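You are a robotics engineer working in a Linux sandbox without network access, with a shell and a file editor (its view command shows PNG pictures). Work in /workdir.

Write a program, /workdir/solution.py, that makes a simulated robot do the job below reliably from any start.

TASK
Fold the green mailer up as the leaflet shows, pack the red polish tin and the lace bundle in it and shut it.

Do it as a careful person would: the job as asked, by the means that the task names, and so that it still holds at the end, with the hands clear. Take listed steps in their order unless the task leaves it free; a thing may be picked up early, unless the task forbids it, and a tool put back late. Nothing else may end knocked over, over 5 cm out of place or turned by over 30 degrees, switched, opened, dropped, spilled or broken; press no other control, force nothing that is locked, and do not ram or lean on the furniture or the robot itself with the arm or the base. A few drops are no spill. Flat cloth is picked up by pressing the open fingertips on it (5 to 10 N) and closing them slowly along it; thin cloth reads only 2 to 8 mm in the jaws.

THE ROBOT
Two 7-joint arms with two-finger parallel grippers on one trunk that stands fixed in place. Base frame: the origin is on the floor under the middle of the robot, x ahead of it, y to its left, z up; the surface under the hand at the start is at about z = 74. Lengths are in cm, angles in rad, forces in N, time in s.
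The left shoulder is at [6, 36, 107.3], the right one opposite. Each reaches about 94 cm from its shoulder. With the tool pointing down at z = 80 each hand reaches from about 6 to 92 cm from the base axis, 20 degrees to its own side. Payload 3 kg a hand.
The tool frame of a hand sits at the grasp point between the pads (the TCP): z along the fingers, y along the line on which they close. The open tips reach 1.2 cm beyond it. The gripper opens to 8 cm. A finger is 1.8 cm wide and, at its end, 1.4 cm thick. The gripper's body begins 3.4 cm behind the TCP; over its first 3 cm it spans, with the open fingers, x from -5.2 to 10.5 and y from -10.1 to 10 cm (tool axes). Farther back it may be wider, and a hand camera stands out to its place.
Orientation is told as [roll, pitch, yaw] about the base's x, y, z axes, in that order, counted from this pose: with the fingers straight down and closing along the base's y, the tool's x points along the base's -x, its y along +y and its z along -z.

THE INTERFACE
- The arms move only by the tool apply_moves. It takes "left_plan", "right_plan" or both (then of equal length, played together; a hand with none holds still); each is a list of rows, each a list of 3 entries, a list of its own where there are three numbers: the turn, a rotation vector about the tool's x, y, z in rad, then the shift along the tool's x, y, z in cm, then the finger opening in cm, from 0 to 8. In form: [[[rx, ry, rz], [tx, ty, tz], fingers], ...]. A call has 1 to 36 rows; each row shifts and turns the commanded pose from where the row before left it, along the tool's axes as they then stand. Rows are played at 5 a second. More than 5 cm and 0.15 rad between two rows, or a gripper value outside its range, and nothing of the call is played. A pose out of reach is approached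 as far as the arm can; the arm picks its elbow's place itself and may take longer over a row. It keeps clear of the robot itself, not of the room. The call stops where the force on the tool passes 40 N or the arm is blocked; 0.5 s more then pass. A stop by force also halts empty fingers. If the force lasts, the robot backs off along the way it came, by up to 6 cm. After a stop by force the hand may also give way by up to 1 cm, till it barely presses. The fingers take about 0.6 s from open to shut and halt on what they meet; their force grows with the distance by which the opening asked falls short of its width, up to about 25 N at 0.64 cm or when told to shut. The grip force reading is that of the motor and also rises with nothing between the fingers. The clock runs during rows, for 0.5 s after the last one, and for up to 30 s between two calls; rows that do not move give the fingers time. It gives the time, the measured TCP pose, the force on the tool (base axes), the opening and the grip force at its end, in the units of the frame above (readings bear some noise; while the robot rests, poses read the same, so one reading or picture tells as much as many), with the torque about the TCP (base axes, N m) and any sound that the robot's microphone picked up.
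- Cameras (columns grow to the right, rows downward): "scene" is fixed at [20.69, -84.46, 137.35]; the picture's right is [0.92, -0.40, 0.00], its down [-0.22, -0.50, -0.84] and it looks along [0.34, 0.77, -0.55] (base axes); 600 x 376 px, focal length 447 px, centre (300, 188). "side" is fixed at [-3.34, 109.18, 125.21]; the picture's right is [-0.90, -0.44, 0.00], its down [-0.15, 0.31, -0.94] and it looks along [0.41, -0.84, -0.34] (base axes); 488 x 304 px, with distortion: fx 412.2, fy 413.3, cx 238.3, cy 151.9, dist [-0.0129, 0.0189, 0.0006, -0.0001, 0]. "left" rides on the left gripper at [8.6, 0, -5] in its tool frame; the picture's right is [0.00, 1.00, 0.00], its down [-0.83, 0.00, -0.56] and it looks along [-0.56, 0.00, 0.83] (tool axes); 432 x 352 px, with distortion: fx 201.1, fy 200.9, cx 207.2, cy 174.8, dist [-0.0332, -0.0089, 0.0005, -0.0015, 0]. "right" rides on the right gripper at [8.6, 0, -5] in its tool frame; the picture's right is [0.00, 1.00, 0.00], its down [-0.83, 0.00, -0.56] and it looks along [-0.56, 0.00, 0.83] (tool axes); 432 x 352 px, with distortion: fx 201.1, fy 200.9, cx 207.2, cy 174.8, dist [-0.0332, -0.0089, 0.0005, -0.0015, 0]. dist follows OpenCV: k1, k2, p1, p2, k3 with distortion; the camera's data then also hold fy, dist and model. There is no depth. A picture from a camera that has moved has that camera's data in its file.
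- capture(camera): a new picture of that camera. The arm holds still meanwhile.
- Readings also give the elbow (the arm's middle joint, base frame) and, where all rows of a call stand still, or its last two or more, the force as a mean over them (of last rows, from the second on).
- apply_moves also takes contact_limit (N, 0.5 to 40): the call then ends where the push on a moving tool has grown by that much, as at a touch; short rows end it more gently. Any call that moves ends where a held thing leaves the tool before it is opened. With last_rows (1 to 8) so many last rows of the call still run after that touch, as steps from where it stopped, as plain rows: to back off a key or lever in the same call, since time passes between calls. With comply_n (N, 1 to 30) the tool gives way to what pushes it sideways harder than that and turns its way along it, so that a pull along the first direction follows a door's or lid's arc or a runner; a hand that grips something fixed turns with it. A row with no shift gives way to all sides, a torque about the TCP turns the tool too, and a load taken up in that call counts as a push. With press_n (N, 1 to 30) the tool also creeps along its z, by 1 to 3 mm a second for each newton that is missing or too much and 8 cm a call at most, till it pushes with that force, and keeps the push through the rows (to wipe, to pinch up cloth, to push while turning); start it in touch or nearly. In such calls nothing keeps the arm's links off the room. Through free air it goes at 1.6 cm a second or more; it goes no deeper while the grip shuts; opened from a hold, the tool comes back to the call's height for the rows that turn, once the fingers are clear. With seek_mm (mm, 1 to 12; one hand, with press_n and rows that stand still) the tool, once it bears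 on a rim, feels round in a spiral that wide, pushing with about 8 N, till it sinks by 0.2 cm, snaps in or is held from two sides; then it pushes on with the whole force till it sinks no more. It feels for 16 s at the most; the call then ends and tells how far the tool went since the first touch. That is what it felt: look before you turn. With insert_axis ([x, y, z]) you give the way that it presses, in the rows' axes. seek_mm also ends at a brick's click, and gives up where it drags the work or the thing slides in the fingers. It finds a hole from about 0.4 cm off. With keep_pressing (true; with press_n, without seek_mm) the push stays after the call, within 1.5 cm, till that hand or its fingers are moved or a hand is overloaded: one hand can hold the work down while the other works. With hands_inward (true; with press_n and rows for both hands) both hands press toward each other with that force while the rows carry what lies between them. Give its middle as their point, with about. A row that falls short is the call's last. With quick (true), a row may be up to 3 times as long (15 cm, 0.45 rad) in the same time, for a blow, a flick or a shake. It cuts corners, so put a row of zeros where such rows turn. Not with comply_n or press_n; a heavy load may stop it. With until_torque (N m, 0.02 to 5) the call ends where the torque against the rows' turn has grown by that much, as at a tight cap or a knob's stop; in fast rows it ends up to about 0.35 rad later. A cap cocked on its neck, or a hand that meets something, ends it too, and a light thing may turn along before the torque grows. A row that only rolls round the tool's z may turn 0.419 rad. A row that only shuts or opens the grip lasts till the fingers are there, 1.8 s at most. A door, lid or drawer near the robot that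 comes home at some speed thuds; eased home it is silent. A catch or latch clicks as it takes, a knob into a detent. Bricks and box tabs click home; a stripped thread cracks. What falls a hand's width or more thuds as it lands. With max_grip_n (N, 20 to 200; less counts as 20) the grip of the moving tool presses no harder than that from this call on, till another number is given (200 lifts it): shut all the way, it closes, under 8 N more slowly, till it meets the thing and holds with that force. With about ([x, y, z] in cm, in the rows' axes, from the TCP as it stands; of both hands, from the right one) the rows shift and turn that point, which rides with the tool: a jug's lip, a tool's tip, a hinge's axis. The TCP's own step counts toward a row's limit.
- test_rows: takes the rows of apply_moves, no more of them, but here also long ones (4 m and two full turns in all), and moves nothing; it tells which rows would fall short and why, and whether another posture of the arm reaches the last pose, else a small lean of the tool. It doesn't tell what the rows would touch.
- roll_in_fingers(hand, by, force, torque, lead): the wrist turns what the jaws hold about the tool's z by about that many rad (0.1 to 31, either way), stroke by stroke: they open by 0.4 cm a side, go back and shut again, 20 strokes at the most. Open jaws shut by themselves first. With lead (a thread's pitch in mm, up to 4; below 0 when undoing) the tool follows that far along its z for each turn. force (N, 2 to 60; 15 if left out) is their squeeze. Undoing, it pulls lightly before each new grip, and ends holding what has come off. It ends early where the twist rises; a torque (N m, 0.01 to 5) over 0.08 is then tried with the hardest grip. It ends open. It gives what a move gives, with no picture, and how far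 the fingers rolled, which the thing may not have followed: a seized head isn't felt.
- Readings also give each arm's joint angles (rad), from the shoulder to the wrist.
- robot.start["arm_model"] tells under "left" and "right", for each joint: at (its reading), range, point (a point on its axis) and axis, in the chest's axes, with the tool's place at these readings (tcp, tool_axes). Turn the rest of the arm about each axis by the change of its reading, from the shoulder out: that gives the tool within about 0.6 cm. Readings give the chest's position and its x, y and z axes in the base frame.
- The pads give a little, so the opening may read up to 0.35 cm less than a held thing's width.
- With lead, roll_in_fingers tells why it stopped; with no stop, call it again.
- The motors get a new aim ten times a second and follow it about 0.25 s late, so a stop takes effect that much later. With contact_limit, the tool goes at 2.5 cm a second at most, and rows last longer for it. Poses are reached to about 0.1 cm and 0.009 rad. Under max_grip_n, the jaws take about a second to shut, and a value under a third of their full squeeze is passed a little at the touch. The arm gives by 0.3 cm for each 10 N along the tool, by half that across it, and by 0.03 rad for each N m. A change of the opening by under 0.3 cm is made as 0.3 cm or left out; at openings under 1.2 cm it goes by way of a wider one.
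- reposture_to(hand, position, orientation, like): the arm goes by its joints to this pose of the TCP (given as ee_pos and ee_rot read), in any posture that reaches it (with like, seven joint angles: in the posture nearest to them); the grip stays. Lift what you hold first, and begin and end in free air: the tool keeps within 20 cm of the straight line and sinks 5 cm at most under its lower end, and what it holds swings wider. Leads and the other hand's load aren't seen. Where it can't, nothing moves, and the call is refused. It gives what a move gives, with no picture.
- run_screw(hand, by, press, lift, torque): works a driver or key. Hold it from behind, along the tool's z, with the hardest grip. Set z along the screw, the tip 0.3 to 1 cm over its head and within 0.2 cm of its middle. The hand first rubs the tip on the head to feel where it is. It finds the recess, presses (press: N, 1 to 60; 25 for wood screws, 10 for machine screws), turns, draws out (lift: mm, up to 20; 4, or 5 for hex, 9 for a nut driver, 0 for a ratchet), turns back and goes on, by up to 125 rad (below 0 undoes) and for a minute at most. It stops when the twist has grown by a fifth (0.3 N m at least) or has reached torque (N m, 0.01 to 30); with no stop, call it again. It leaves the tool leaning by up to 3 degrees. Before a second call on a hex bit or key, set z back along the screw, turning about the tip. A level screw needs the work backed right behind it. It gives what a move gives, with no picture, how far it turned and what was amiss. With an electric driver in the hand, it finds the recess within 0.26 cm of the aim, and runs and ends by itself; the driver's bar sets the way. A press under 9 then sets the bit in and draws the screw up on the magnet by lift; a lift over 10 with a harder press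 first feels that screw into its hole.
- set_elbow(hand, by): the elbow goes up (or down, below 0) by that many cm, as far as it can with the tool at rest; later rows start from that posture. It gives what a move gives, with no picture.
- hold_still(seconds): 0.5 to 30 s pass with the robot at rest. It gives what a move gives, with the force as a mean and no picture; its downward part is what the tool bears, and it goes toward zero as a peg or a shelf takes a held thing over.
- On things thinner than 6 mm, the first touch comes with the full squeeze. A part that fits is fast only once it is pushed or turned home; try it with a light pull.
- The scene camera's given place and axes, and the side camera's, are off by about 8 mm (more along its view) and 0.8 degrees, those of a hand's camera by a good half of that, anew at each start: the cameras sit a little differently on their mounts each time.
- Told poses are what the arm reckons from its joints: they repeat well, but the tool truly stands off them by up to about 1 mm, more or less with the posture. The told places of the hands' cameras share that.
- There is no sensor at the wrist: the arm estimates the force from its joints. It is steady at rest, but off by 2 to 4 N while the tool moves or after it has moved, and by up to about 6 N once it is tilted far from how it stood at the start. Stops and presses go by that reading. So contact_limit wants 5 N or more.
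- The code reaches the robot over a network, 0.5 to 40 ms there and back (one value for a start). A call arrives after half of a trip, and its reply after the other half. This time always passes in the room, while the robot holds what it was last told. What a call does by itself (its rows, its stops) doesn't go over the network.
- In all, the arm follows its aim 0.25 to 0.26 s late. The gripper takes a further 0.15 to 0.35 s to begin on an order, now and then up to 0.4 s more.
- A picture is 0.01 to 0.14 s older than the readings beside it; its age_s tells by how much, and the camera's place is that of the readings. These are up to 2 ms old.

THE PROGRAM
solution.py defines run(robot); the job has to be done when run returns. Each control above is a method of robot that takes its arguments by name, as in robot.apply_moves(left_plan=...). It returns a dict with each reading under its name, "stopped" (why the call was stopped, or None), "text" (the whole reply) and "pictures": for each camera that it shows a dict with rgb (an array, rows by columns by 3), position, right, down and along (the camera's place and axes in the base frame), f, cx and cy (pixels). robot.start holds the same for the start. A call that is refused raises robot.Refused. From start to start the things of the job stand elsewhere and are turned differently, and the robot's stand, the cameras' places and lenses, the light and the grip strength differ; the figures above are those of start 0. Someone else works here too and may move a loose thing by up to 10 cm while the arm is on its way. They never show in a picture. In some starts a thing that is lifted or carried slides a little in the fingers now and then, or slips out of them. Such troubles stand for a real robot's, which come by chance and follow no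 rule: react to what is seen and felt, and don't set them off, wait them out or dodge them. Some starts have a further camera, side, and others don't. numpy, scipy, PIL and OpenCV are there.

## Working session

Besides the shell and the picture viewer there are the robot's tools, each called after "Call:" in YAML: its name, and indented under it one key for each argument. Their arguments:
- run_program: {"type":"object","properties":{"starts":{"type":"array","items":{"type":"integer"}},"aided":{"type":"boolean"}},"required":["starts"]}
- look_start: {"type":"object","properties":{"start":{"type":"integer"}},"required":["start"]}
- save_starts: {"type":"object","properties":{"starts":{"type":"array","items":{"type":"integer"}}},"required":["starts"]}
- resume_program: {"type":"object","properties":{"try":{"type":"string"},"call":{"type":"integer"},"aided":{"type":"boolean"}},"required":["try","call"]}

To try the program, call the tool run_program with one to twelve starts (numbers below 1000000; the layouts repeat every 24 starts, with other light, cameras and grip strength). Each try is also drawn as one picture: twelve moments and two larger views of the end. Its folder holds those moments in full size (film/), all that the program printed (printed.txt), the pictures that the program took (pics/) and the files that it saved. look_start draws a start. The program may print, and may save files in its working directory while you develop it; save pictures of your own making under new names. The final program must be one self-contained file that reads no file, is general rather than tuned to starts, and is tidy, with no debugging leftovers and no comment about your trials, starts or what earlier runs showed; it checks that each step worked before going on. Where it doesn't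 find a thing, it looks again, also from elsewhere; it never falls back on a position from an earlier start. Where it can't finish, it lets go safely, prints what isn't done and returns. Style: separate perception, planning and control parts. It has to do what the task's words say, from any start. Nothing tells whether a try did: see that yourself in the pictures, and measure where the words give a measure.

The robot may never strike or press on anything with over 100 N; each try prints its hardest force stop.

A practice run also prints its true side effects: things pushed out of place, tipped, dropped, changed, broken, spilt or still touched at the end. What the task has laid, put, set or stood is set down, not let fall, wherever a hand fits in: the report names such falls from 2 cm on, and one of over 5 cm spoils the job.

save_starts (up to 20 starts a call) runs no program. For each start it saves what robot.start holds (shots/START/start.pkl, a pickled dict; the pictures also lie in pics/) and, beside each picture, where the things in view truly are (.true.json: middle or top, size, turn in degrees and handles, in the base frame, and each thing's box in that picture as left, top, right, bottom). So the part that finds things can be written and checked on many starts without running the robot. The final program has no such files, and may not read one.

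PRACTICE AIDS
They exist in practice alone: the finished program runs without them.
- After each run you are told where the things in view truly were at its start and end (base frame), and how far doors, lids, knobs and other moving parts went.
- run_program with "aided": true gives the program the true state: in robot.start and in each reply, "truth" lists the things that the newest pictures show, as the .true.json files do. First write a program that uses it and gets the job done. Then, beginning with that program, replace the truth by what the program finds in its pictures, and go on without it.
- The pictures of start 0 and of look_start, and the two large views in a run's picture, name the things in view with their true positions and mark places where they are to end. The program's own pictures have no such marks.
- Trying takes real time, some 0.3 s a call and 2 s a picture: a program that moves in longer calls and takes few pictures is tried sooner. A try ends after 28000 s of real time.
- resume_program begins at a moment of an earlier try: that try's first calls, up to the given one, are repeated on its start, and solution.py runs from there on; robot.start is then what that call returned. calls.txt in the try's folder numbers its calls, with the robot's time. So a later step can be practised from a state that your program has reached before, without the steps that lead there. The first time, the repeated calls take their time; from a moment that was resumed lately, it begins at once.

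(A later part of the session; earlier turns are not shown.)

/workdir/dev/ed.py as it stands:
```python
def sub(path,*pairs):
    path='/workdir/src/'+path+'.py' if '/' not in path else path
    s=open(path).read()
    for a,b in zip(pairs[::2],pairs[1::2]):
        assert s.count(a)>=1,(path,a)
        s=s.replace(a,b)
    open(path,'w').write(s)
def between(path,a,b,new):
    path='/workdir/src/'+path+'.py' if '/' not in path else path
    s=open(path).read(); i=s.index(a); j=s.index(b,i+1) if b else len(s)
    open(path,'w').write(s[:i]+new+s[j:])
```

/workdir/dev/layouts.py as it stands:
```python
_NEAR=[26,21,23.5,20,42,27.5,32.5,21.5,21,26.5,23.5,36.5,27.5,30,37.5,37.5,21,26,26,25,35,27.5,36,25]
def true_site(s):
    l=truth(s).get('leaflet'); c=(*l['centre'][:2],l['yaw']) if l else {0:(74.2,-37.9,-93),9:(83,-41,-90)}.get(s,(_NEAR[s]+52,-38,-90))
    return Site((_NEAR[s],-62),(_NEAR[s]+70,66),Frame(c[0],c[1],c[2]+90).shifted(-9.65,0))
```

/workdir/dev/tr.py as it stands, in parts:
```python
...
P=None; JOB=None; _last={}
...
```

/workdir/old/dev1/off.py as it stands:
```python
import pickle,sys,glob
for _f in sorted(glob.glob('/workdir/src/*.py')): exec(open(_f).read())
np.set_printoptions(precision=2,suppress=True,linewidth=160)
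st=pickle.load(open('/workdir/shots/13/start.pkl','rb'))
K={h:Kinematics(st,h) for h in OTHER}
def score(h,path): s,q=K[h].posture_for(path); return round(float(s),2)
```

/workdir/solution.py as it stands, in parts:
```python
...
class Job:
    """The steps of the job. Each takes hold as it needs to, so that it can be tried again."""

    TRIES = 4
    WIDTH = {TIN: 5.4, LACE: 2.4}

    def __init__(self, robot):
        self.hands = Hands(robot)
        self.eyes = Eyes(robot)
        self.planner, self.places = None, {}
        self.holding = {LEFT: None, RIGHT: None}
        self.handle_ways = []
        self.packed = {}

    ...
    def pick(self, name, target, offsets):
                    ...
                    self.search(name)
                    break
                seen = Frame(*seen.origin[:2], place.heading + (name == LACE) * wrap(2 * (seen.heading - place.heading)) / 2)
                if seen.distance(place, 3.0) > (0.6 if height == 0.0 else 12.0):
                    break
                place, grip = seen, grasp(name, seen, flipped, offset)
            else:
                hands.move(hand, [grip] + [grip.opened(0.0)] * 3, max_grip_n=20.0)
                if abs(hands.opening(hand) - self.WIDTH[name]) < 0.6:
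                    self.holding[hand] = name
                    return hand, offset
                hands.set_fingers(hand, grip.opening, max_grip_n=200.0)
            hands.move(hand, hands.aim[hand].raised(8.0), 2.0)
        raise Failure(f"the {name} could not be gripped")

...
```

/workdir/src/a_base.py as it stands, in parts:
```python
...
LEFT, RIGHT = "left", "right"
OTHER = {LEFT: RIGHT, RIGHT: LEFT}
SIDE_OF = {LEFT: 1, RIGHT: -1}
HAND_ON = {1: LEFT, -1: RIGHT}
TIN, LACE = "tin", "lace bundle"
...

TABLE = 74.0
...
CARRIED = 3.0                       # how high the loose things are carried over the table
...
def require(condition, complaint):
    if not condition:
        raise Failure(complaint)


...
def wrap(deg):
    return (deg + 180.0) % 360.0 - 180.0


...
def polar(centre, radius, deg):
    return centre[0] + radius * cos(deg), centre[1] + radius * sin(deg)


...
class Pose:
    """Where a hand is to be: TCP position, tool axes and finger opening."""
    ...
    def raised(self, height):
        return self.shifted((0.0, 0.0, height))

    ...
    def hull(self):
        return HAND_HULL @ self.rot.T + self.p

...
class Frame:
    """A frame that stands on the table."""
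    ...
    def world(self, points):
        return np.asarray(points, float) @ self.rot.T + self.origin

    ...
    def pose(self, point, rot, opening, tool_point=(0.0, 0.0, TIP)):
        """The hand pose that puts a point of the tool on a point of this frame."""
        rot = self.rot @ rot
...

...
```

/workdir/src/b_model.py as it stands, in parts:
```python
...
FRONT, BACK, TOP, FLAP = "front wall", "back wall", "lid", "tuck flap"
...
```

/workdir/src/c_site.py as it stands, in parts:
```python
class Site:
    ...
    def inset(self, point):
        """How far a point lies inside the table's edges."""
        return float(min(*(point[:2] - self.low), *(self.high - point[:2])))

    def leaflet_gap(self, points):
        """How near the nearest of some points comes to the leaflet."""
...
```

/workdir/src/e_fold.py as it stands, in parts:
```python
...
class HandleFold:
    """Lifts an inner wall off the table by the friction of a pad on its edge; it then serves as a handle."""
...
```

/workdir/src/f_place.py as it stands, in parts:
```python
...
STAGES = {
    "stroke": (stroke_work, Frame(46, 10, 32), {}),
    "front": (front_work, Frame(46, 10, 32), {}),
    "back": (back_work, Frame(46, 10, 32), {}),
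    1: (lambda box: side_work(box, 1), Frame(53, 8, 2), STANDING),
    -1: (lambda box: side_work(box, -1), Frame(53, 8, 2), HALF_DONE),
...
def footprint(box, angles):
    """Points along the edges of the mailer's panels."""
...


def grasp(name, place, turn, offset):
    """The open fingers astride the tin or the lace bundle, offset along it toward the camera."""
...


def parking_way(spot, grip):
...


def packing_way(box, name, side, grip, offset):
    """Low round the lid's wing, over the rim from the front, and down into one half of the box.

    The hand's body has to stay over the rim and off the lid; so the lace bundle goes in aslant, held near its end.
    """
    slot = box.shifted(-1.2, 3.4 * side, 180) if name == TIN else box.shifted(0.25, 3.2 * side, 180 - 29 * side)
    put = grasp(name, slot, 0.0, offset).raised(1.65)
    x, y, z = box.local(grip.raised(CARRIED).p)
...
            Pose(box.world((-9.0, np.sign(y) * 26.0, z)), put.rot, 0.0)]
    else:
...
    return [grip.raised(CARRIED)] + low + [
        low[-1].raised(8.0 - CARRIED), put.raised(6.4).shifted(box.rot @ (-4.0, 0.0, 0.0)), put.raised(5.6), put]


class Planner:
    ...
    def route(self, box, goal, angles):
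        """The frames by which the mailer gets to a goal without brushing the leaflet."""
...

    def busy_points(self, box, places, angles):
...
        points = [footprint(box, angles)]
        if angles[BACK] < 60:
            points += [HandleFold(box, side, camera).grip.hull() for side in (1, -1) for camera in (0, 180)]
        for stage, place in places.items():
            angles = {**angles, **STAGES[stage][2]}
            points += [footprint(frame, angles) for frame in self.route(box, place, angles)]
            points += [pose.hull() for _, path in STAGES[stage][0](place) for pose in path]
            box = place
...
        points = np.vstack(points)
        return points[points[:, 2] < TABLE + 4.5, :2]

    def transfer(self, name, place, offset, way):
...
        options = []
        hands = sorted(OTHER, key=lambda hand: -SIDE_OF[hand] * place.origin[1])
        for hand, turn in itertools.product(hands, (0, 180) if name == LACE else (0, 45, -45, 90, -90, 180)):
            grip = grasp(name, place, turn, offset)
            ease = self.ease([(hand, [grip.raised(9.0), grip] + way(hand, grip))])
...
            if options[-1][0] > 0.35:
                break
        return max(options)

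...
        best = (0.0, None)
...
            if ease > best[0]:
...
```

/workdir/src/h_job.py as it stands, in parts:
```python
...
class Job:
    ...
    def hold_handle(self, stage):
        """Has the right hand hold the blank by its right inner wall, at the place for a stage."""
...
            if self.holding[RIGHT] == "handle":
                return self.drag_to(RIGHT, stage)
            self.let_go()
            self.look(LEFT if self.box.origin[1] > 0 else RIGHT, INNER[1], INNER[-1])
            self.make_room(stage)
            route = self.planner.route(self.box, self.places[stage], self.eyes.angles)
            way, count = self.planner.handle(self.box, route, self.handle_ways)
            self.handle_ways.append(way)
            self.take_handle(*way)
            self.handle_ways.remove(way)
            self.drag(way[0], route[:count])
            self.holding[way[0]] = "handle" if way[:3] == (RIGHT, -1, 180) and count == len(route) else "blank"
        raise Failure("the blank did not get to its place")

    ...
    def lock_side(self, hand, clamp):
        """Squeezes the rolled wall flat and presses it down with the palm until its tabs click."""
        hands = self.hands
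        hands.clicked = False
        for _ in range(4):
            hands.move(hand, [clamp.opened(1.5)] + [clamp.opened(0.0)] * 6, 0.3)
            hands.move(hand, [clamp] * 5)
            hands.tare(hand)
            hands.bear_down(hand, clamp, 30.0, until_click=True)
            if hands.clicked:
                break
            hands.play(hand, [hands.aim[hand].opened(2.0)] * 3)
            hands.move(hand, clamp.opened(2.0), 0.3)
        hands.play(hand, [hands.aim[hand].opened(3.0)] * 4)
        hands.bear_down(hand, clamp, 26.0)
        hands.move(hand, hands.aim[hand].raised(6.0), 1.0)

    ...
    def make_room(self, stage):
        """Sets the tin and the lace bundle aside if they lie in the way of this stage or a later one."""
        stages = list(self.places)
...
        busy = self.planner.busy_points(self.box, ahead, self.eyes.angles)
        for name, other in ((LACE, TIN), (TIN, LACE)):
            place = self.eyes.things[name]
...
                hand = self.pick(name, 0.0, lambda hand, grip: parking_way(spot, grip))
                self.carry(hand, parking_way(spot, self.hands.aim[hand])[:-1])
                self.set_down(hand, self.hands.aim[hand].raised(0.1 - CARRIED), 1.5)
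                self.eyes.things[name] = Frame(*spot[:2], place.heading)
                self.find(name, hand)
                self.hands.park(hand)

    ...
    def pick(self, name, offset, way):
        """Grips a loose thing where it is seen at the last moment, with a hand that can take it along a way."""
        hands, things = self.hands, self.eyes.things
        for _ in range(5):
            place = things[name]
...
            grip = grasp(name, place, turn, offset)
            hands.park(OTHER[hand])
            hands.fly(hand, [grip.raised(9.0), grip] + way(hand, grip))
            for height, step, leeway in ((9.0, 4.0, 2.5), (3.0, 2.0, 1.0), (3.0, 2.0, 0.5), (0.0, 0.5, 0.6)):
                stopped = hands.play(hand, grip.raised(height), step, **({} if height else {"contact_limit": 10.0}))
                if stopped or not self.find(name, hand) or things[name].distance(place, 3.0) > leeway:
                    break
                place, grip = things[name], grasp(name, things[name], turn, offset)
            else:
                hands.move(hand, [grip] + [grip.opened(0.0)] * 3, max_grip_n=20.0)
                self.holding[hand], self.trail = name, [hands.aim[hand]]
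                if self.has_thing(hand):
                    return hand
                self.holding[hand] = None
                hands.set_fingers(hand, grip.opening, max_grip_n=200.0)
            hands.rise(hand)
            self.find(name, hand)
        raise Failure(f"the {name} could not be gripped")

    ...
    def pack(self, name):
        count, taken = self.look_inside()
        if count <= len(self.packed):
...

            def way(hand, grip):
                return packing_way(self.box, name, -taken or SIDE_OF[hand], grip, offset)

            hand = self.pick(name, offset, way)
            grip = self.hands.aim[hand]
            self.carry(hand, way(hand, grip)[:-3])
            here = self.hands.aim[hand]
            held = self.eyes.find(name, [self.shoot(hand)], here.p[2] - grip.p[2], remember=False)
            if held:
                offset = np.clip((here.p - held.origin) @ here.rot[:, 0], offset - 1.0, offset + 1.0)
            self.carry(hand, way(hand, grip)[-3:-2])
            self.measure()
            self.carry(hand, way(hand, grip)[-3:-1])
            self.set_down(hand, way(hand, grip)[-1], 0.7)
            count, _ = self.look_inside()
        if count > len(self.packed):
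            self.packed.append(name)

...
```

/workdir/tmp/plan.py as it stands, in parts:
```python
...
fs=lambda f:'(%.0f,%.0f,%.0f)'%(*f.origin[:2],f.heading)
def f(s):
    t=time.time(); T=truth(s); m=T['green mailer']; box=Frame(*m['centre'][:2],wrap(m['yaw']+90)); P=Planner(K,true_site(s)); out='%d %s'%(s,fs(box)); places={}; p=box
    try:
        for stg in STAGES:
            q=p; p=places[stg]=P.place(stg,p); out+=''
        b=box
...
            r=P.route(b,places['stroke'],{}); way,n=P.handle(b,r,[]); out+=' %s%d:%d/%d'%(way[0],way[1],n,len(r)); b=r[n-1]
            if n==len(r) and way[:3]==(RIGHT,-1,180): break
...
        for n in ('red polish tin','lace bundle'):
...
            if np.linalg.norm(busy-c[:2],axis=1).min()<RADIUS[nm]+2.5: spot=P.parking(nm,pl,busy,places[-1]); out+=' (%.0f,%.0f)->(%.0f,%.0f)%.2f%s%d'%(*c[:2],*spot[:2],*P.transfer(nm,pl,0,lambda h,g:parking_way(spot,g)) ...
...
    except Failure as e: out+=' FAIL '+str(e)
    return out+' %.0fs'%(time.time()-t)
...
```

```bash
cd /workdir; python3 - <<'E'
exec(open('/workdir/dev/ed.py').read())
between('f_place','    if x > -18.0:','    return [grip.raised(CARRIED)] + low','''    if abs(y) > 14.0:
        low = [Pose(box.world((x, np.sign(y) * max(abs(y), 26.0), z)), grip.rot, 0.0)] * int(x > -9.0) + [
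            Pose(box.world((-9.0, np.sign(y) * 26.0, z)), put.rot, 0.0)]
    else:
        low = [Pose(box.world((min(x, -19.0), y, z)), put.rot, 0.0)]
''')
between('f_place','    def busy_points(',None,'''    def busy_points(self, box, places, angles):
        """Points low over the table that the mailer and the hands pass from now until the box is packed."""
        points = [footprint(box, angles)]
        if angles[BACK] < 60:
            points += [HandleFold(box, side, camera).grip.hull() for side in (1, -1) for camera in (0, 180)]
        for stage, place in places.items():
            angles = {**angles, **STAGES[stage][2]}
            points += [footprint(frame, angles) for frame in self.route(box, place, angles)]
            points += [pose.hull() for _, path in STAGES[stage][0](place) for pose in path]
            box = place
        points.append(box.world([(x, y, 0.0) for x in range(-12, 21, 4) for y in range(-20, 21, 4)]))
        points = np.vstack(points)
        return points[points[:, 2] < TABLE + 4.5, :2]

    def transfer(self, name, place, offset, way):
        """How easily a loose thing can be taken along a way: by which hand, turned how far against it."""
        options = []
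        hands = sorted(OTHER, key=lambda hand: -SIDE_OF[hand] * place.origin[1])
        for hand, turn in itertools.product(hands, (0, 180) if name == LACE else (0, 45, -45, 90, -90, 180)):
            grip = grasp(name, place, turn, offset)
            ease = self.ease([(hand, [grip.raised(9.0), grip] + way(hand, grip))])
            options.append((ease * (1.0 if hand == hands[0] else 0.3), hand, turn))
            if options[-1][0] > 0.35:
                break
        return max(options)

    def parking(self, name, place, busy, box):
        """The nearest place for a loose thing that is clear of some points, and from which it can be packed."""
        spots = np.array(list(itertools.product(range(28, 75, 3), range(-57, 61, 3), (TABLE,))))
        spots = [spot for spot in spots[np.argsort(np.linalg.norm(spots - place.origin, axis=1))]
                 if self.site.inset(spot) > 8.0 and self.site.leaflet_gap(spot[None]) > 13.0
                 and np.linalg.norm(busy - spot[:2], axis=1).min() > RADIUS[name] + 5.0
                 and all(np.linalg.norm((spot - arm.shoulder)[:2]) > 30.0 for arm in self.arms.values())]
        best = (0.0, None)
        for spot in spots[:12] + spots[12:60:4]:
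            ease = self.transfer(name, Frame(*spot[:2], place.heading), OFFSET[name], lambda hand, grip: packing_way(
                box, name, SIDE_OF[hand], grip, OFFSET[name]))[0]
            if ease > best[0]:
                ease = min(ease, self.transfer(name, place, 0.0, lambda hand, grip: parking_way(spot, grip))[0])
                best = max(best, (ease, spot), key=lambda option: option[0])
            if best[0] > self.GOOD:
                break
        require(best[0] > 0.0, f"there is no free place for the {name}")
        return best[1]

''')
sub('a_base','TIN, LACE = "tin", "lace bundle"\n','''TIN, LACE = "tin", "lace bundle"
WIDTH, RADIUS = {TIN: 5.4, LACE: 2.4}, {TIN: 2.7, LACE: 5.1}
OFFSET = {TIN: 0.0, LACE: 3.0}      # how far from its middle a thing is gripped for packing
''')
between('h_job','        stages = list(self.places)','                hand = self.pick(name, 0.0','''        stages = list(self.places)
        ahead = {later: self.places[later] for later in stages[stages.index(stage):-1]}
        busy = self.planner.busy_points(self.box, ahead, self.eyes.angles)
        for name, other in ((LACE, TIN), (TIN, LACE)):
            place = self.eyes.things[name]
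            if np.linalg.norm(busy - place.origin[:2], axis=1).min() < RADIUS[name] + 2.5:
                taken = self.eyes.things[other].world([polar((0, 0), 6.0, deg) + (0.0,) for deg in range(0, 360, 45)])
                spot = self.planner.parking(name, place, np.vstack([busy, taken[:, :2]]), self.places[-1])
''')
sub('h_job','    WIDTH = {TIN: 5.4, LACE: 2.4}\n','','self.WIDTH','WIDTH','offset = 3.0 if name == LACE else 0.0','offset = OFFSET[name]',
'''            hand, turn = self.planner.transfer(name, place, offset, way)
''','''            ease, hand, turn = self.planner.transfer(name, place, offset, way)
            require(ease > 0.0, f"neither hand can move the {name}")
''','''        for _ in range(4):
            if self.holding[RIGHT] == "handle":''','''        for _ in range(7):
            if self.holding[RIGHT] == "handle":''')
s=open('/workdir/tmp/plan.py').read()
a=s.index('        busy=P.busy'); b=s.index('    except Failure')
s=s[:a]+'''        del places['closing']; busy=P.busy_points(box,places,{BACK:0})
        for n in ('red polish tin','lace bundle'):
            c=np.array(T[n]['centre']); nm=TIN if 'tin' in n else LACE; pl=Frame(*c[:2],180 if nm==TIN else 180+wrap(2*(T[n]['yaw']-180))/2)
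            if np.linalg.norm(busy-c[:2],axis=1).min()<RADIUS[nm]+2.5: spot=P.parking(nm,pl,busy,places[-1]); out+=' (%.0f,%.0f)->(%.0f,%.0f)%.2f%s%d'%(*c[:2],*spot[:2],*P.transfer(nm,pl,0,lambda h,g:parking_way(spot,g))); pl=Frame(*spot[:2],pl.heading)
            o=OFFSET[nm]; out+=' %.2f%s%d'%P.transfer(nm,pl,o,lambda h,g:packing_way(places[-1],nm,SIDE_OF[h],g,o))
'''+s[b:]
s=s.replace("out+=' %s%.2f'%(fs(p) if p is not q else '=',P.ease(STAGES[stg][0](p)))","out+=''").replace("for k in range(4):","for k in range(7):").replace("out+=' | %s %d/%d'%(way,n,len(r))","out+=' %s%d:%d/%d'%(way[0],way[1],n,len(r))")
open('/workdir/tmp/plan.py','w').write(s)
E
export OMP_NUM_THREADS=1; time python3 tmp/plan.py
```

```text
0 (45,11,18) R-1:10/10 (52,38)->(46,48)0.71L0 0.45L0 FAIL there is no free place for the lace bundle 29s
1 (36,15,-11) R-1:10/10 (46,45)->(49,51)0.59L0 0.59L0 0.09L180 25s
2 (38,-9,20) R-1:10/10 (40,20)->(40,42)0.46L0 0.51L0 (43,-40)->(37,-45)0.42R0 0.51R180 19s
3 (49,1,-15) R-1:10/10 (37,31)->(37,45)0.42L0 0.45L0 0.41R0 20s
4 (59,7,21) R-1:10/10 (70,38)->(70,42)0.75L0 0.55L0 (57,-30)->(58,-36)0.52R0 0.45R0 7s
5 (41,-3,-26) R-1:10/10 (61,14)->(67,39)0.68L0 0.45L0 0.49R0 11s
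6 (60,6,-17) R-1:10/10 (39,32)->(43,48)0.48L0 0.37L0 (63,-25)->(58,-36)0.59R0 0.48R0 6s
7 (51,-6,-16) R-1:10/10 (33,31)->(37,42)0.30L-45 0.43L0 0.40R180 7s
8 (36,13,1) R-1:10/10 (55,34)->(64,45)0.47L0 0.49L0 (46,-27)->(46,-36)0.62R0 0.37R0 21s
9 (57,-2,-71) R-1:14/20 R-1:10/10 R-1:10/10 (36,28)->(37,42)0.41L0 0.43L0 0.41R0 11s
10 (41,-2,7) R-1:7/10 L1:10/10 R-1:10/10 (48,31)->(40,45)0.59L0 0.52L0 (47,-34)->(40,-42)0.57R0 0.45R0 21s
11 (63,10,-95) R-1:14/20 L1:20/20 R-1:10/10 (47,39)->(46,48)0.61L0 0.54L0 0.58R0 10s
12 (41,-6,-33) R-1:10/10 (50,28)->(40,42)0.57L0 0.51L0 0.44R0 11s
13 (51,9,7) R-1:10/10 (58,38)->(61,42)0.54L0 0.38L0 (46,-25)->(43,-30)0.65R180 0.45R180 7s
14 (52,14,-18) R-1:10/10 R-1:10/10 (44,38)->(46,48)0.44L0 0.54L0 (59,-28)->(64,-33)0.57R0 0.58R0 7s
15 (61,-3,42) L1:10/10 R-1:10/10 (55,27)->(61,42)0.49L0 0.38L0 (56,-27)->(55,-36)0.47R0 0.68R0 6s
16 (45,4,-15) L1:10/10 R-1:10/10 (39,31)->(37,51)0.47L0 0.50L0 (30,-28)->(34,54)0.06L180 0.40L0 41s
17 (58,5,66) L1:10/10 R-1:10/10 (36,23)->(37,42)0.46L0 0.43L0 (62,-20)->(55,-36)0.55R0 0.68R0 13s
18 (44,-13,-8) R-1:20/20 (66,6)->(67,39)0.66L0 0.49L0 (37,-41)->(52,-45)0.42R0 0.60R0 23s
19 (45,-11,121) L-1:1/10 R1:7/10 R-1:10/10 (44,28)->(40,42)0.51L0 0.51L0 0.63R0 9s
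20 (52,-9,119) R1:7/10 R-1:10/10 (66,26)->(67,39)0.70L0 0.45L0 (56,-31)->(55,-36)0.47R0 0.68R0 7s
21 (55,10,153) R1:7/10 L1:1/10 L1:1/10 L1:10/10 R-1:10/10 (62,41)->(61,48)0.62L0 0.47L0 0.47R180 28s
22 (54,1,7) R-1:10/10 (65,25)->(64,39)0.66L0 0.41L0 0.60R180 5s
23 (45,2,115) R1:7/10 L1:10/10 R-1:10/10 0.44L0 0.55R180 25s
real	3m7.070s
user	6m5.177s
sys	0m0.124s
```

```bash
cd /workdir && wc -l src/* dev/*
```

```text
   188 src/a_base.py
    57 src/b_model.py
    28 src/c_site.py
   317 src/c_zeyes.py
    87 src/d_arm.py
   251 src/e_fold.py
   222 src/f_place.py
   125 src/g_hands.py
   560 src/h_job.py
    50 dev/dbg.py
    11 dev/ed.py
    64 dev/geo.py
    29 dev/kin.py
     3 dev/l.sh
     2 dev/last.sh
     9 dev/lay.py
     4 dev/layouts.py
   121 dev/lib0.py
     3 dev/mk.sh
    12 dev/mont.py
    46 dev/off.py
     7 dev/pic.py
    41 dev/sd.py
     6 dev/st.sh
   145 dev/steps.py
   268 dev/steps2.py
    12 dev/top.py
   108 dev/tr.py
    19 dev/vis.py
  2795 total
```

```bash
cd /workdir && cat src/a_base.py src/b_model.py
```

```text
"""Fold a flat mailer blank into a box, pack a tin and a lace bundle in it and shut it.

Units are cm, N and degrees. The mailer's frame has its origin on the table under the middle of
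the box's base, X toward the lid, Y to the left of X and Z up. A side is +1 (left) or -1 (right).

The parts: geometry, the mailer's shape, perception, planning (arms, folds, places) and control.
"""
import itertools
import re

import cv2
import numpy as np
from scipy.optimize import least_squares
from scipy.spatial.transform import Rotation

LEFT, RIGHT = "left", "right"
OTHER = {LEFT: RIGHT, RIGHT: LEFT}
SIDE_OF = {LEFT: 1, RIGHT: -1}
HAND_ON = {1: LEFT, -1: RIGHT}
TIN, LACE = "tin", "lace bundle"
WIDTH, RADIUS = {TIN: 5.4, LACE: 2.4}, {TIN: 2.7, LACE: 5.1}
OFFSET = {TIN: 0.0, LACE: 3.0}      # how far from its middle a thing is gripped for packing

TABLE = 74.0
OVERHEAD = TABLE + 27.8             # nothing on the table reaches this height
CARRIED = 3.0                       # how high the loose things are carried over the table
PARK = {LEFT: (46.0, 42.0, 110.0), RIGHT: (45.0, -30.0, 112.0)}
TOOL_DOWN = np.diag([-1.0, 1.0, -1.0])
TIP = 1.2                           # the finger tips lie this far beyond the TCP
WRIST = 16.0                        # and the wrist this far behind it
FINGER = 1.4                        # thickness of a finger at its tip
CAMERA = np.array([8.6, 0.0, -5.0])  # place of a hand's camera in tool axes
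CAMERA_AXES = np.array([(0.0, -0.827, -0.562), (1.0, 0.0, 0.0), (0.0, -0.562, 0.827)])
HAND_HULL = np.array([(x, y, z) for xs, ys, zs in (
    ((-0.9, 0.9), (-5.4, 5.4), (TIP,)), ((-2.2, 2.2), (-10.2, 0.0, 10.2), (-3.4,)),
    ((-3.2, 3.2), (-10.2, 10.2), (-10.5,)), ((-5.2, 10.5), (-1.6, 1.6), (-3.8, -7.8)),
    ((0.0,), (-9.5, 9.5), (-14.0,)), ((-5.5, 5.5), (-5.5, 5.5), (-19.0, -28.0)))
    for x in xs for y in ys for z in zs])


class Failure(Exception):
    """A step could not be done."""


def require(condition, complaint):
    if not condition:
        raise Failure(complaint)


# =================================================================================== geometry

def sin(deg):
    return np.sin(np.radians(deg))


def cos(deg):
    return np.cos(np.radians(deg))


def wrap(deg):
    return (deg + 180.0) % 360.0 - 180.0


def bearing(vector):
    return float(np.degrees(np.arctan2(vector[1], vector[0])))


def toward(heading):
    return np.array([cos(heading), sin(heading), 0.0])


def polar(centre, radius, deg):
    return centre[0] + radius * cos(deg), centre[1] + radius * sin(deg)


def spin(axis, deg):
    """Rotation matrix about a unit axis."""
    x, y, z = axis
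    k = np.array([[0.0, -z, y], [z, 0.0, -x], [-y, x, 0.0]])
    return np.eye(3) + sin(deg) * k + (1.0 - cos(deg)) * k @ k


def yaw(deg):
    return spin((0, 0, 1), deg)


def rotvec(matrix):
    return Rotation.from_matrix(matrix).as_rotvec()


def down(camera_heading):
    """Tool pointing down, with its camera toward this heading."""
    return yaw(camera_heading - 180.0) @ TOOL_DOWN


def lean(heading, deg):
    """Rotation that tips the top of the tool toward this heading."""
    return spin(toward(heading + 90.0), deg)


def pad(rot, opening, heading):
    """Tool coordinates of the end of the pad on the finger that lies toward this heading."""
    return np.array([0.0, np.sign(rot[:, 1] @ toward(heading)) * opening / 2.0, TIP])


class Pose:
    """Where a hand is to be: TCP position, tool axes and finger opening."""

    def __init__(self, position, rot, opening):
        self.p, self.rot, self.opening = np.array(position, float), rot, float(opening)

    def shifted(self, shift):
        return Pose(self.p + shift, self.rot, self.opening)

    def raised(self, height):
        return self.shifted((0.0, 0.0, height))

    def backed(self, distance):
        return self.shifted(-distance * self.rot[:, 2])

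    def opened(self, opening):
        return Pose(self.p, self.rot, opening)

    def hull(self):
        return HAND_HULL @ self.rot.T + self.p

    def over(self, height):
        """Raised until no part of the hand is lower than this height."""
        return self.raised(max(0.0, height - self.hull()[:, 2].min()))

    def blend(self, other, share):
        turn = Rotation.from_rotvec(rotvec(self.rot.T @ other.rot) * share).as_matrix()
        return Pose(self.p + (other.p - self.p) * share, self.rot @ turn, other.opening)

    def steps_to(self, other, step, turn):
        angle = np.degrees(np.linalg.norm(rotvec(self.rot.T @ other.rot)))
        return int(max(1, np.ceil(max(np.linalg.norm(other.p - self.p) / step, angle / turn) - 1e-6)))


def dense(start, path, step, turn):
    """The poses from start along a path, no farther apart than step and turn."""
    poses = []
    for goal in path:
        count = start.steps_to(goal, step, turn)
        poses += [start.blend(goal, (i + 1) / count) for i in range(count)]
        start = goal
    return poses


class Frame:
    """A frame that stands on the table."""

    def __init__(self, x, y, heading):
        self.origin, self.heading, self.rot = np.array([x, y, TABLE]), float(heading), yaw(heading)

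    def world(self, points):
        return np.asarray(points, float) @ self.rot.T + self.origin

    def local(self, points):
        return (np.asarray(points, float) - self.origin) @ self.rot

    def shifted(self, x, y, turn=0.0):
        return Frame(*self.world((x, y, 0.0))[:2], self.heading + turn)

    def blend(self, other, share):
        return Frame(*(self.origin + (other.origin - self.origin) * share)[:2],
                     self.heading + wrap(other.heading - self.heading) * share)

    def distance(self, other, radius=10.0):
        """About how far a point at this radius moves between the two frames."""
        turn = np.radians(wrap(other.heading - self.heading))
        return float(np.hypot(np.linalg.norm(other.origin - self.origin), radius * turn))

    def pose(self, point, rot, opening, tool_point=(0.0, 0.0, TIP)):
        """The hand pose that puts a point of the tool on a point of this frame."""
        rot = self.rot @ rot
        return Pose(self.world(point) - rot @ np.asarray(tool_point, float), rot, opening)

    def carried(self, pose, goal):
        """A hand pose that moves along when this frame moves to the goal frame."""
        return Pose(goal.world(self.local(pose.p)), goal.rot @ self.rot.T @ pose.rot, pose.opening)

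    def tilted(self, pose, heading, offset, deg):
        """A hand pose turned about a line on the table, so that what lies toward heading rises."""
        turn, pivot = lean(self.heading + heading, -deg), self.world(offset * toward(heading))
        return Pose(pivot + turn @ (pose.p - pivot), turn @ pose.rot, pose.opening)


# ========================================================================= the mailer's shape

CARD = 0.3                                          # thickness; the creases lie in its middle
AXIS = CARD / 2.0
FRONT_EDGE, BASE_X, LID_X, FLAP_X, FLAP_EDGE = 11.9, 5.65, 11.95, 22.92, 28.5
WING_Y, EAR_Y, BASE_Y, TOP_Y, INNER_Y, SIDE_EDGE = 8.72, 9.49, 9.83, 16.12, 16.8, 22.8
RIM = LID_X - BASE_X + AXIS                         # height of the lid's crease on the folded box
LID = FLAP_X - LID_X
FRONT, BACK, TOP, FLAP = "front wall", "back wall", "lid", "tuck flap"
FRONT_EAR, BACK_EAR, OUTER, RIDGE, INNER, WING = (
    {1: "left " + name, -1: "right " + name}
    for name in ("front ear", "back ear", "outer wall", "wall top", "inner wall", "lid wing"))


def rectangle(x0, x1, y0, y1):
    return [(x0, y0), (x1, y0), (x1, y1), (x0, y1)]


def blank_panels():
    """name: (parent, a point on the crease, heading away from it, convex outline), parents first."""
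    flap = [(FLAP_X, 8.25), (26.6, 8.25), (27.8, 7.8), (FLAP_EDGE + 0.05, 6.6)]
    ear = [(0.3, 0.0), (0.3, 4.8), (0.7, 5.2), (4.5, 5.2), (5.85, 2.7), (6.05, 0.0)]
    wing = [(12.1, WING_Y), (12.65, 10.3), (13.7, 11.6), (15.2, 12.9), (17.0, 14.05), (20.35, 14.05), (22.2, WING_Y)]
    inner = [(-5.35, INNER_Y), (5.35, INNER_Y), (5.02, SIDE_EDGE + 0.15), (-5.02, SIDE_EDGE + 0.15)]
    panels = {
        "base": (None, (0.0, 0.0), 0, rectangle(-BASE_X, BASE_X, -BASE_Y, BASE_Y)),
        FRONT: ("base", (-BASE_X, 0.0), 180, rectangle(-FRONT_EDGE, -BASE_X, -EAR_Y, EAR_Y)),
        BACK: ("base", (BASE_X, 0.0), 0, rectangle(BASE_X, LID_X, -EAR_Y, EAR_Y)),
        TOP: (BACK, (LID_X, 0.0), 0, rectangle(LID_X, FLAP_X, -WING_Y, WING_Y)),
        FLAP: (TOP, (FLAP_X, 0.0), 0, flap + [(x, -y) for x, y in flap[::-1]])}
    for side in (1, -1):
        for name, parent, crease, outline in (
                (FRONT_EAR, FRONT, EAR_Y, [(-BASE_X - x, EAR_Y + y) for x, y in ear]),
                (BACK_EAR, BACK, EAR_Y, [(BASE_X + x, EAR_Y + y) for x, y in ear]),
                (OUTER, "base", BASE_Y, rectangle(-5.7, 5.7, BASE_Y, TOP_Y)),
                (RIDGE, OUTER[side], TOP_Y, rectangle(-5.35, 5.35, TOP_Y, INNER_Y)),
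                (INNER, RIDGE[side], INNER_Y, inner),
                (WING, TOP, WING_Y, wing)):
            panels[name[side]] = (parent, (0.0, side * crease), 90 * side, [(x, side * y) for x, y in outline])
    return panels


PANELS = blank_panels()


def panel_faces(angles):
    """name: the corners of the panel's inner and outer face in the mailer's frame, folded by these angles."""
    moves, faces = {None: (np.eye(3), np.zeros(3))}, {}
    for name, (parent, crease, heading, outline) in PANELS.items():
        rot, shift = moves[parent]
        turn, pivot = lean(heading, -angles.get(name, 0.0)), np.array([*crease, AXIS])
        moves[name] = rot @ turn, shift + rot @ (pivot - turn @ pivot)
        corners = np.array([[(x, y, z) for x, y in outline] for z in (CARD, 0.0)])
        faces[name] = corners @ moves[name][0].T + moves[name][1]
    return faces
```

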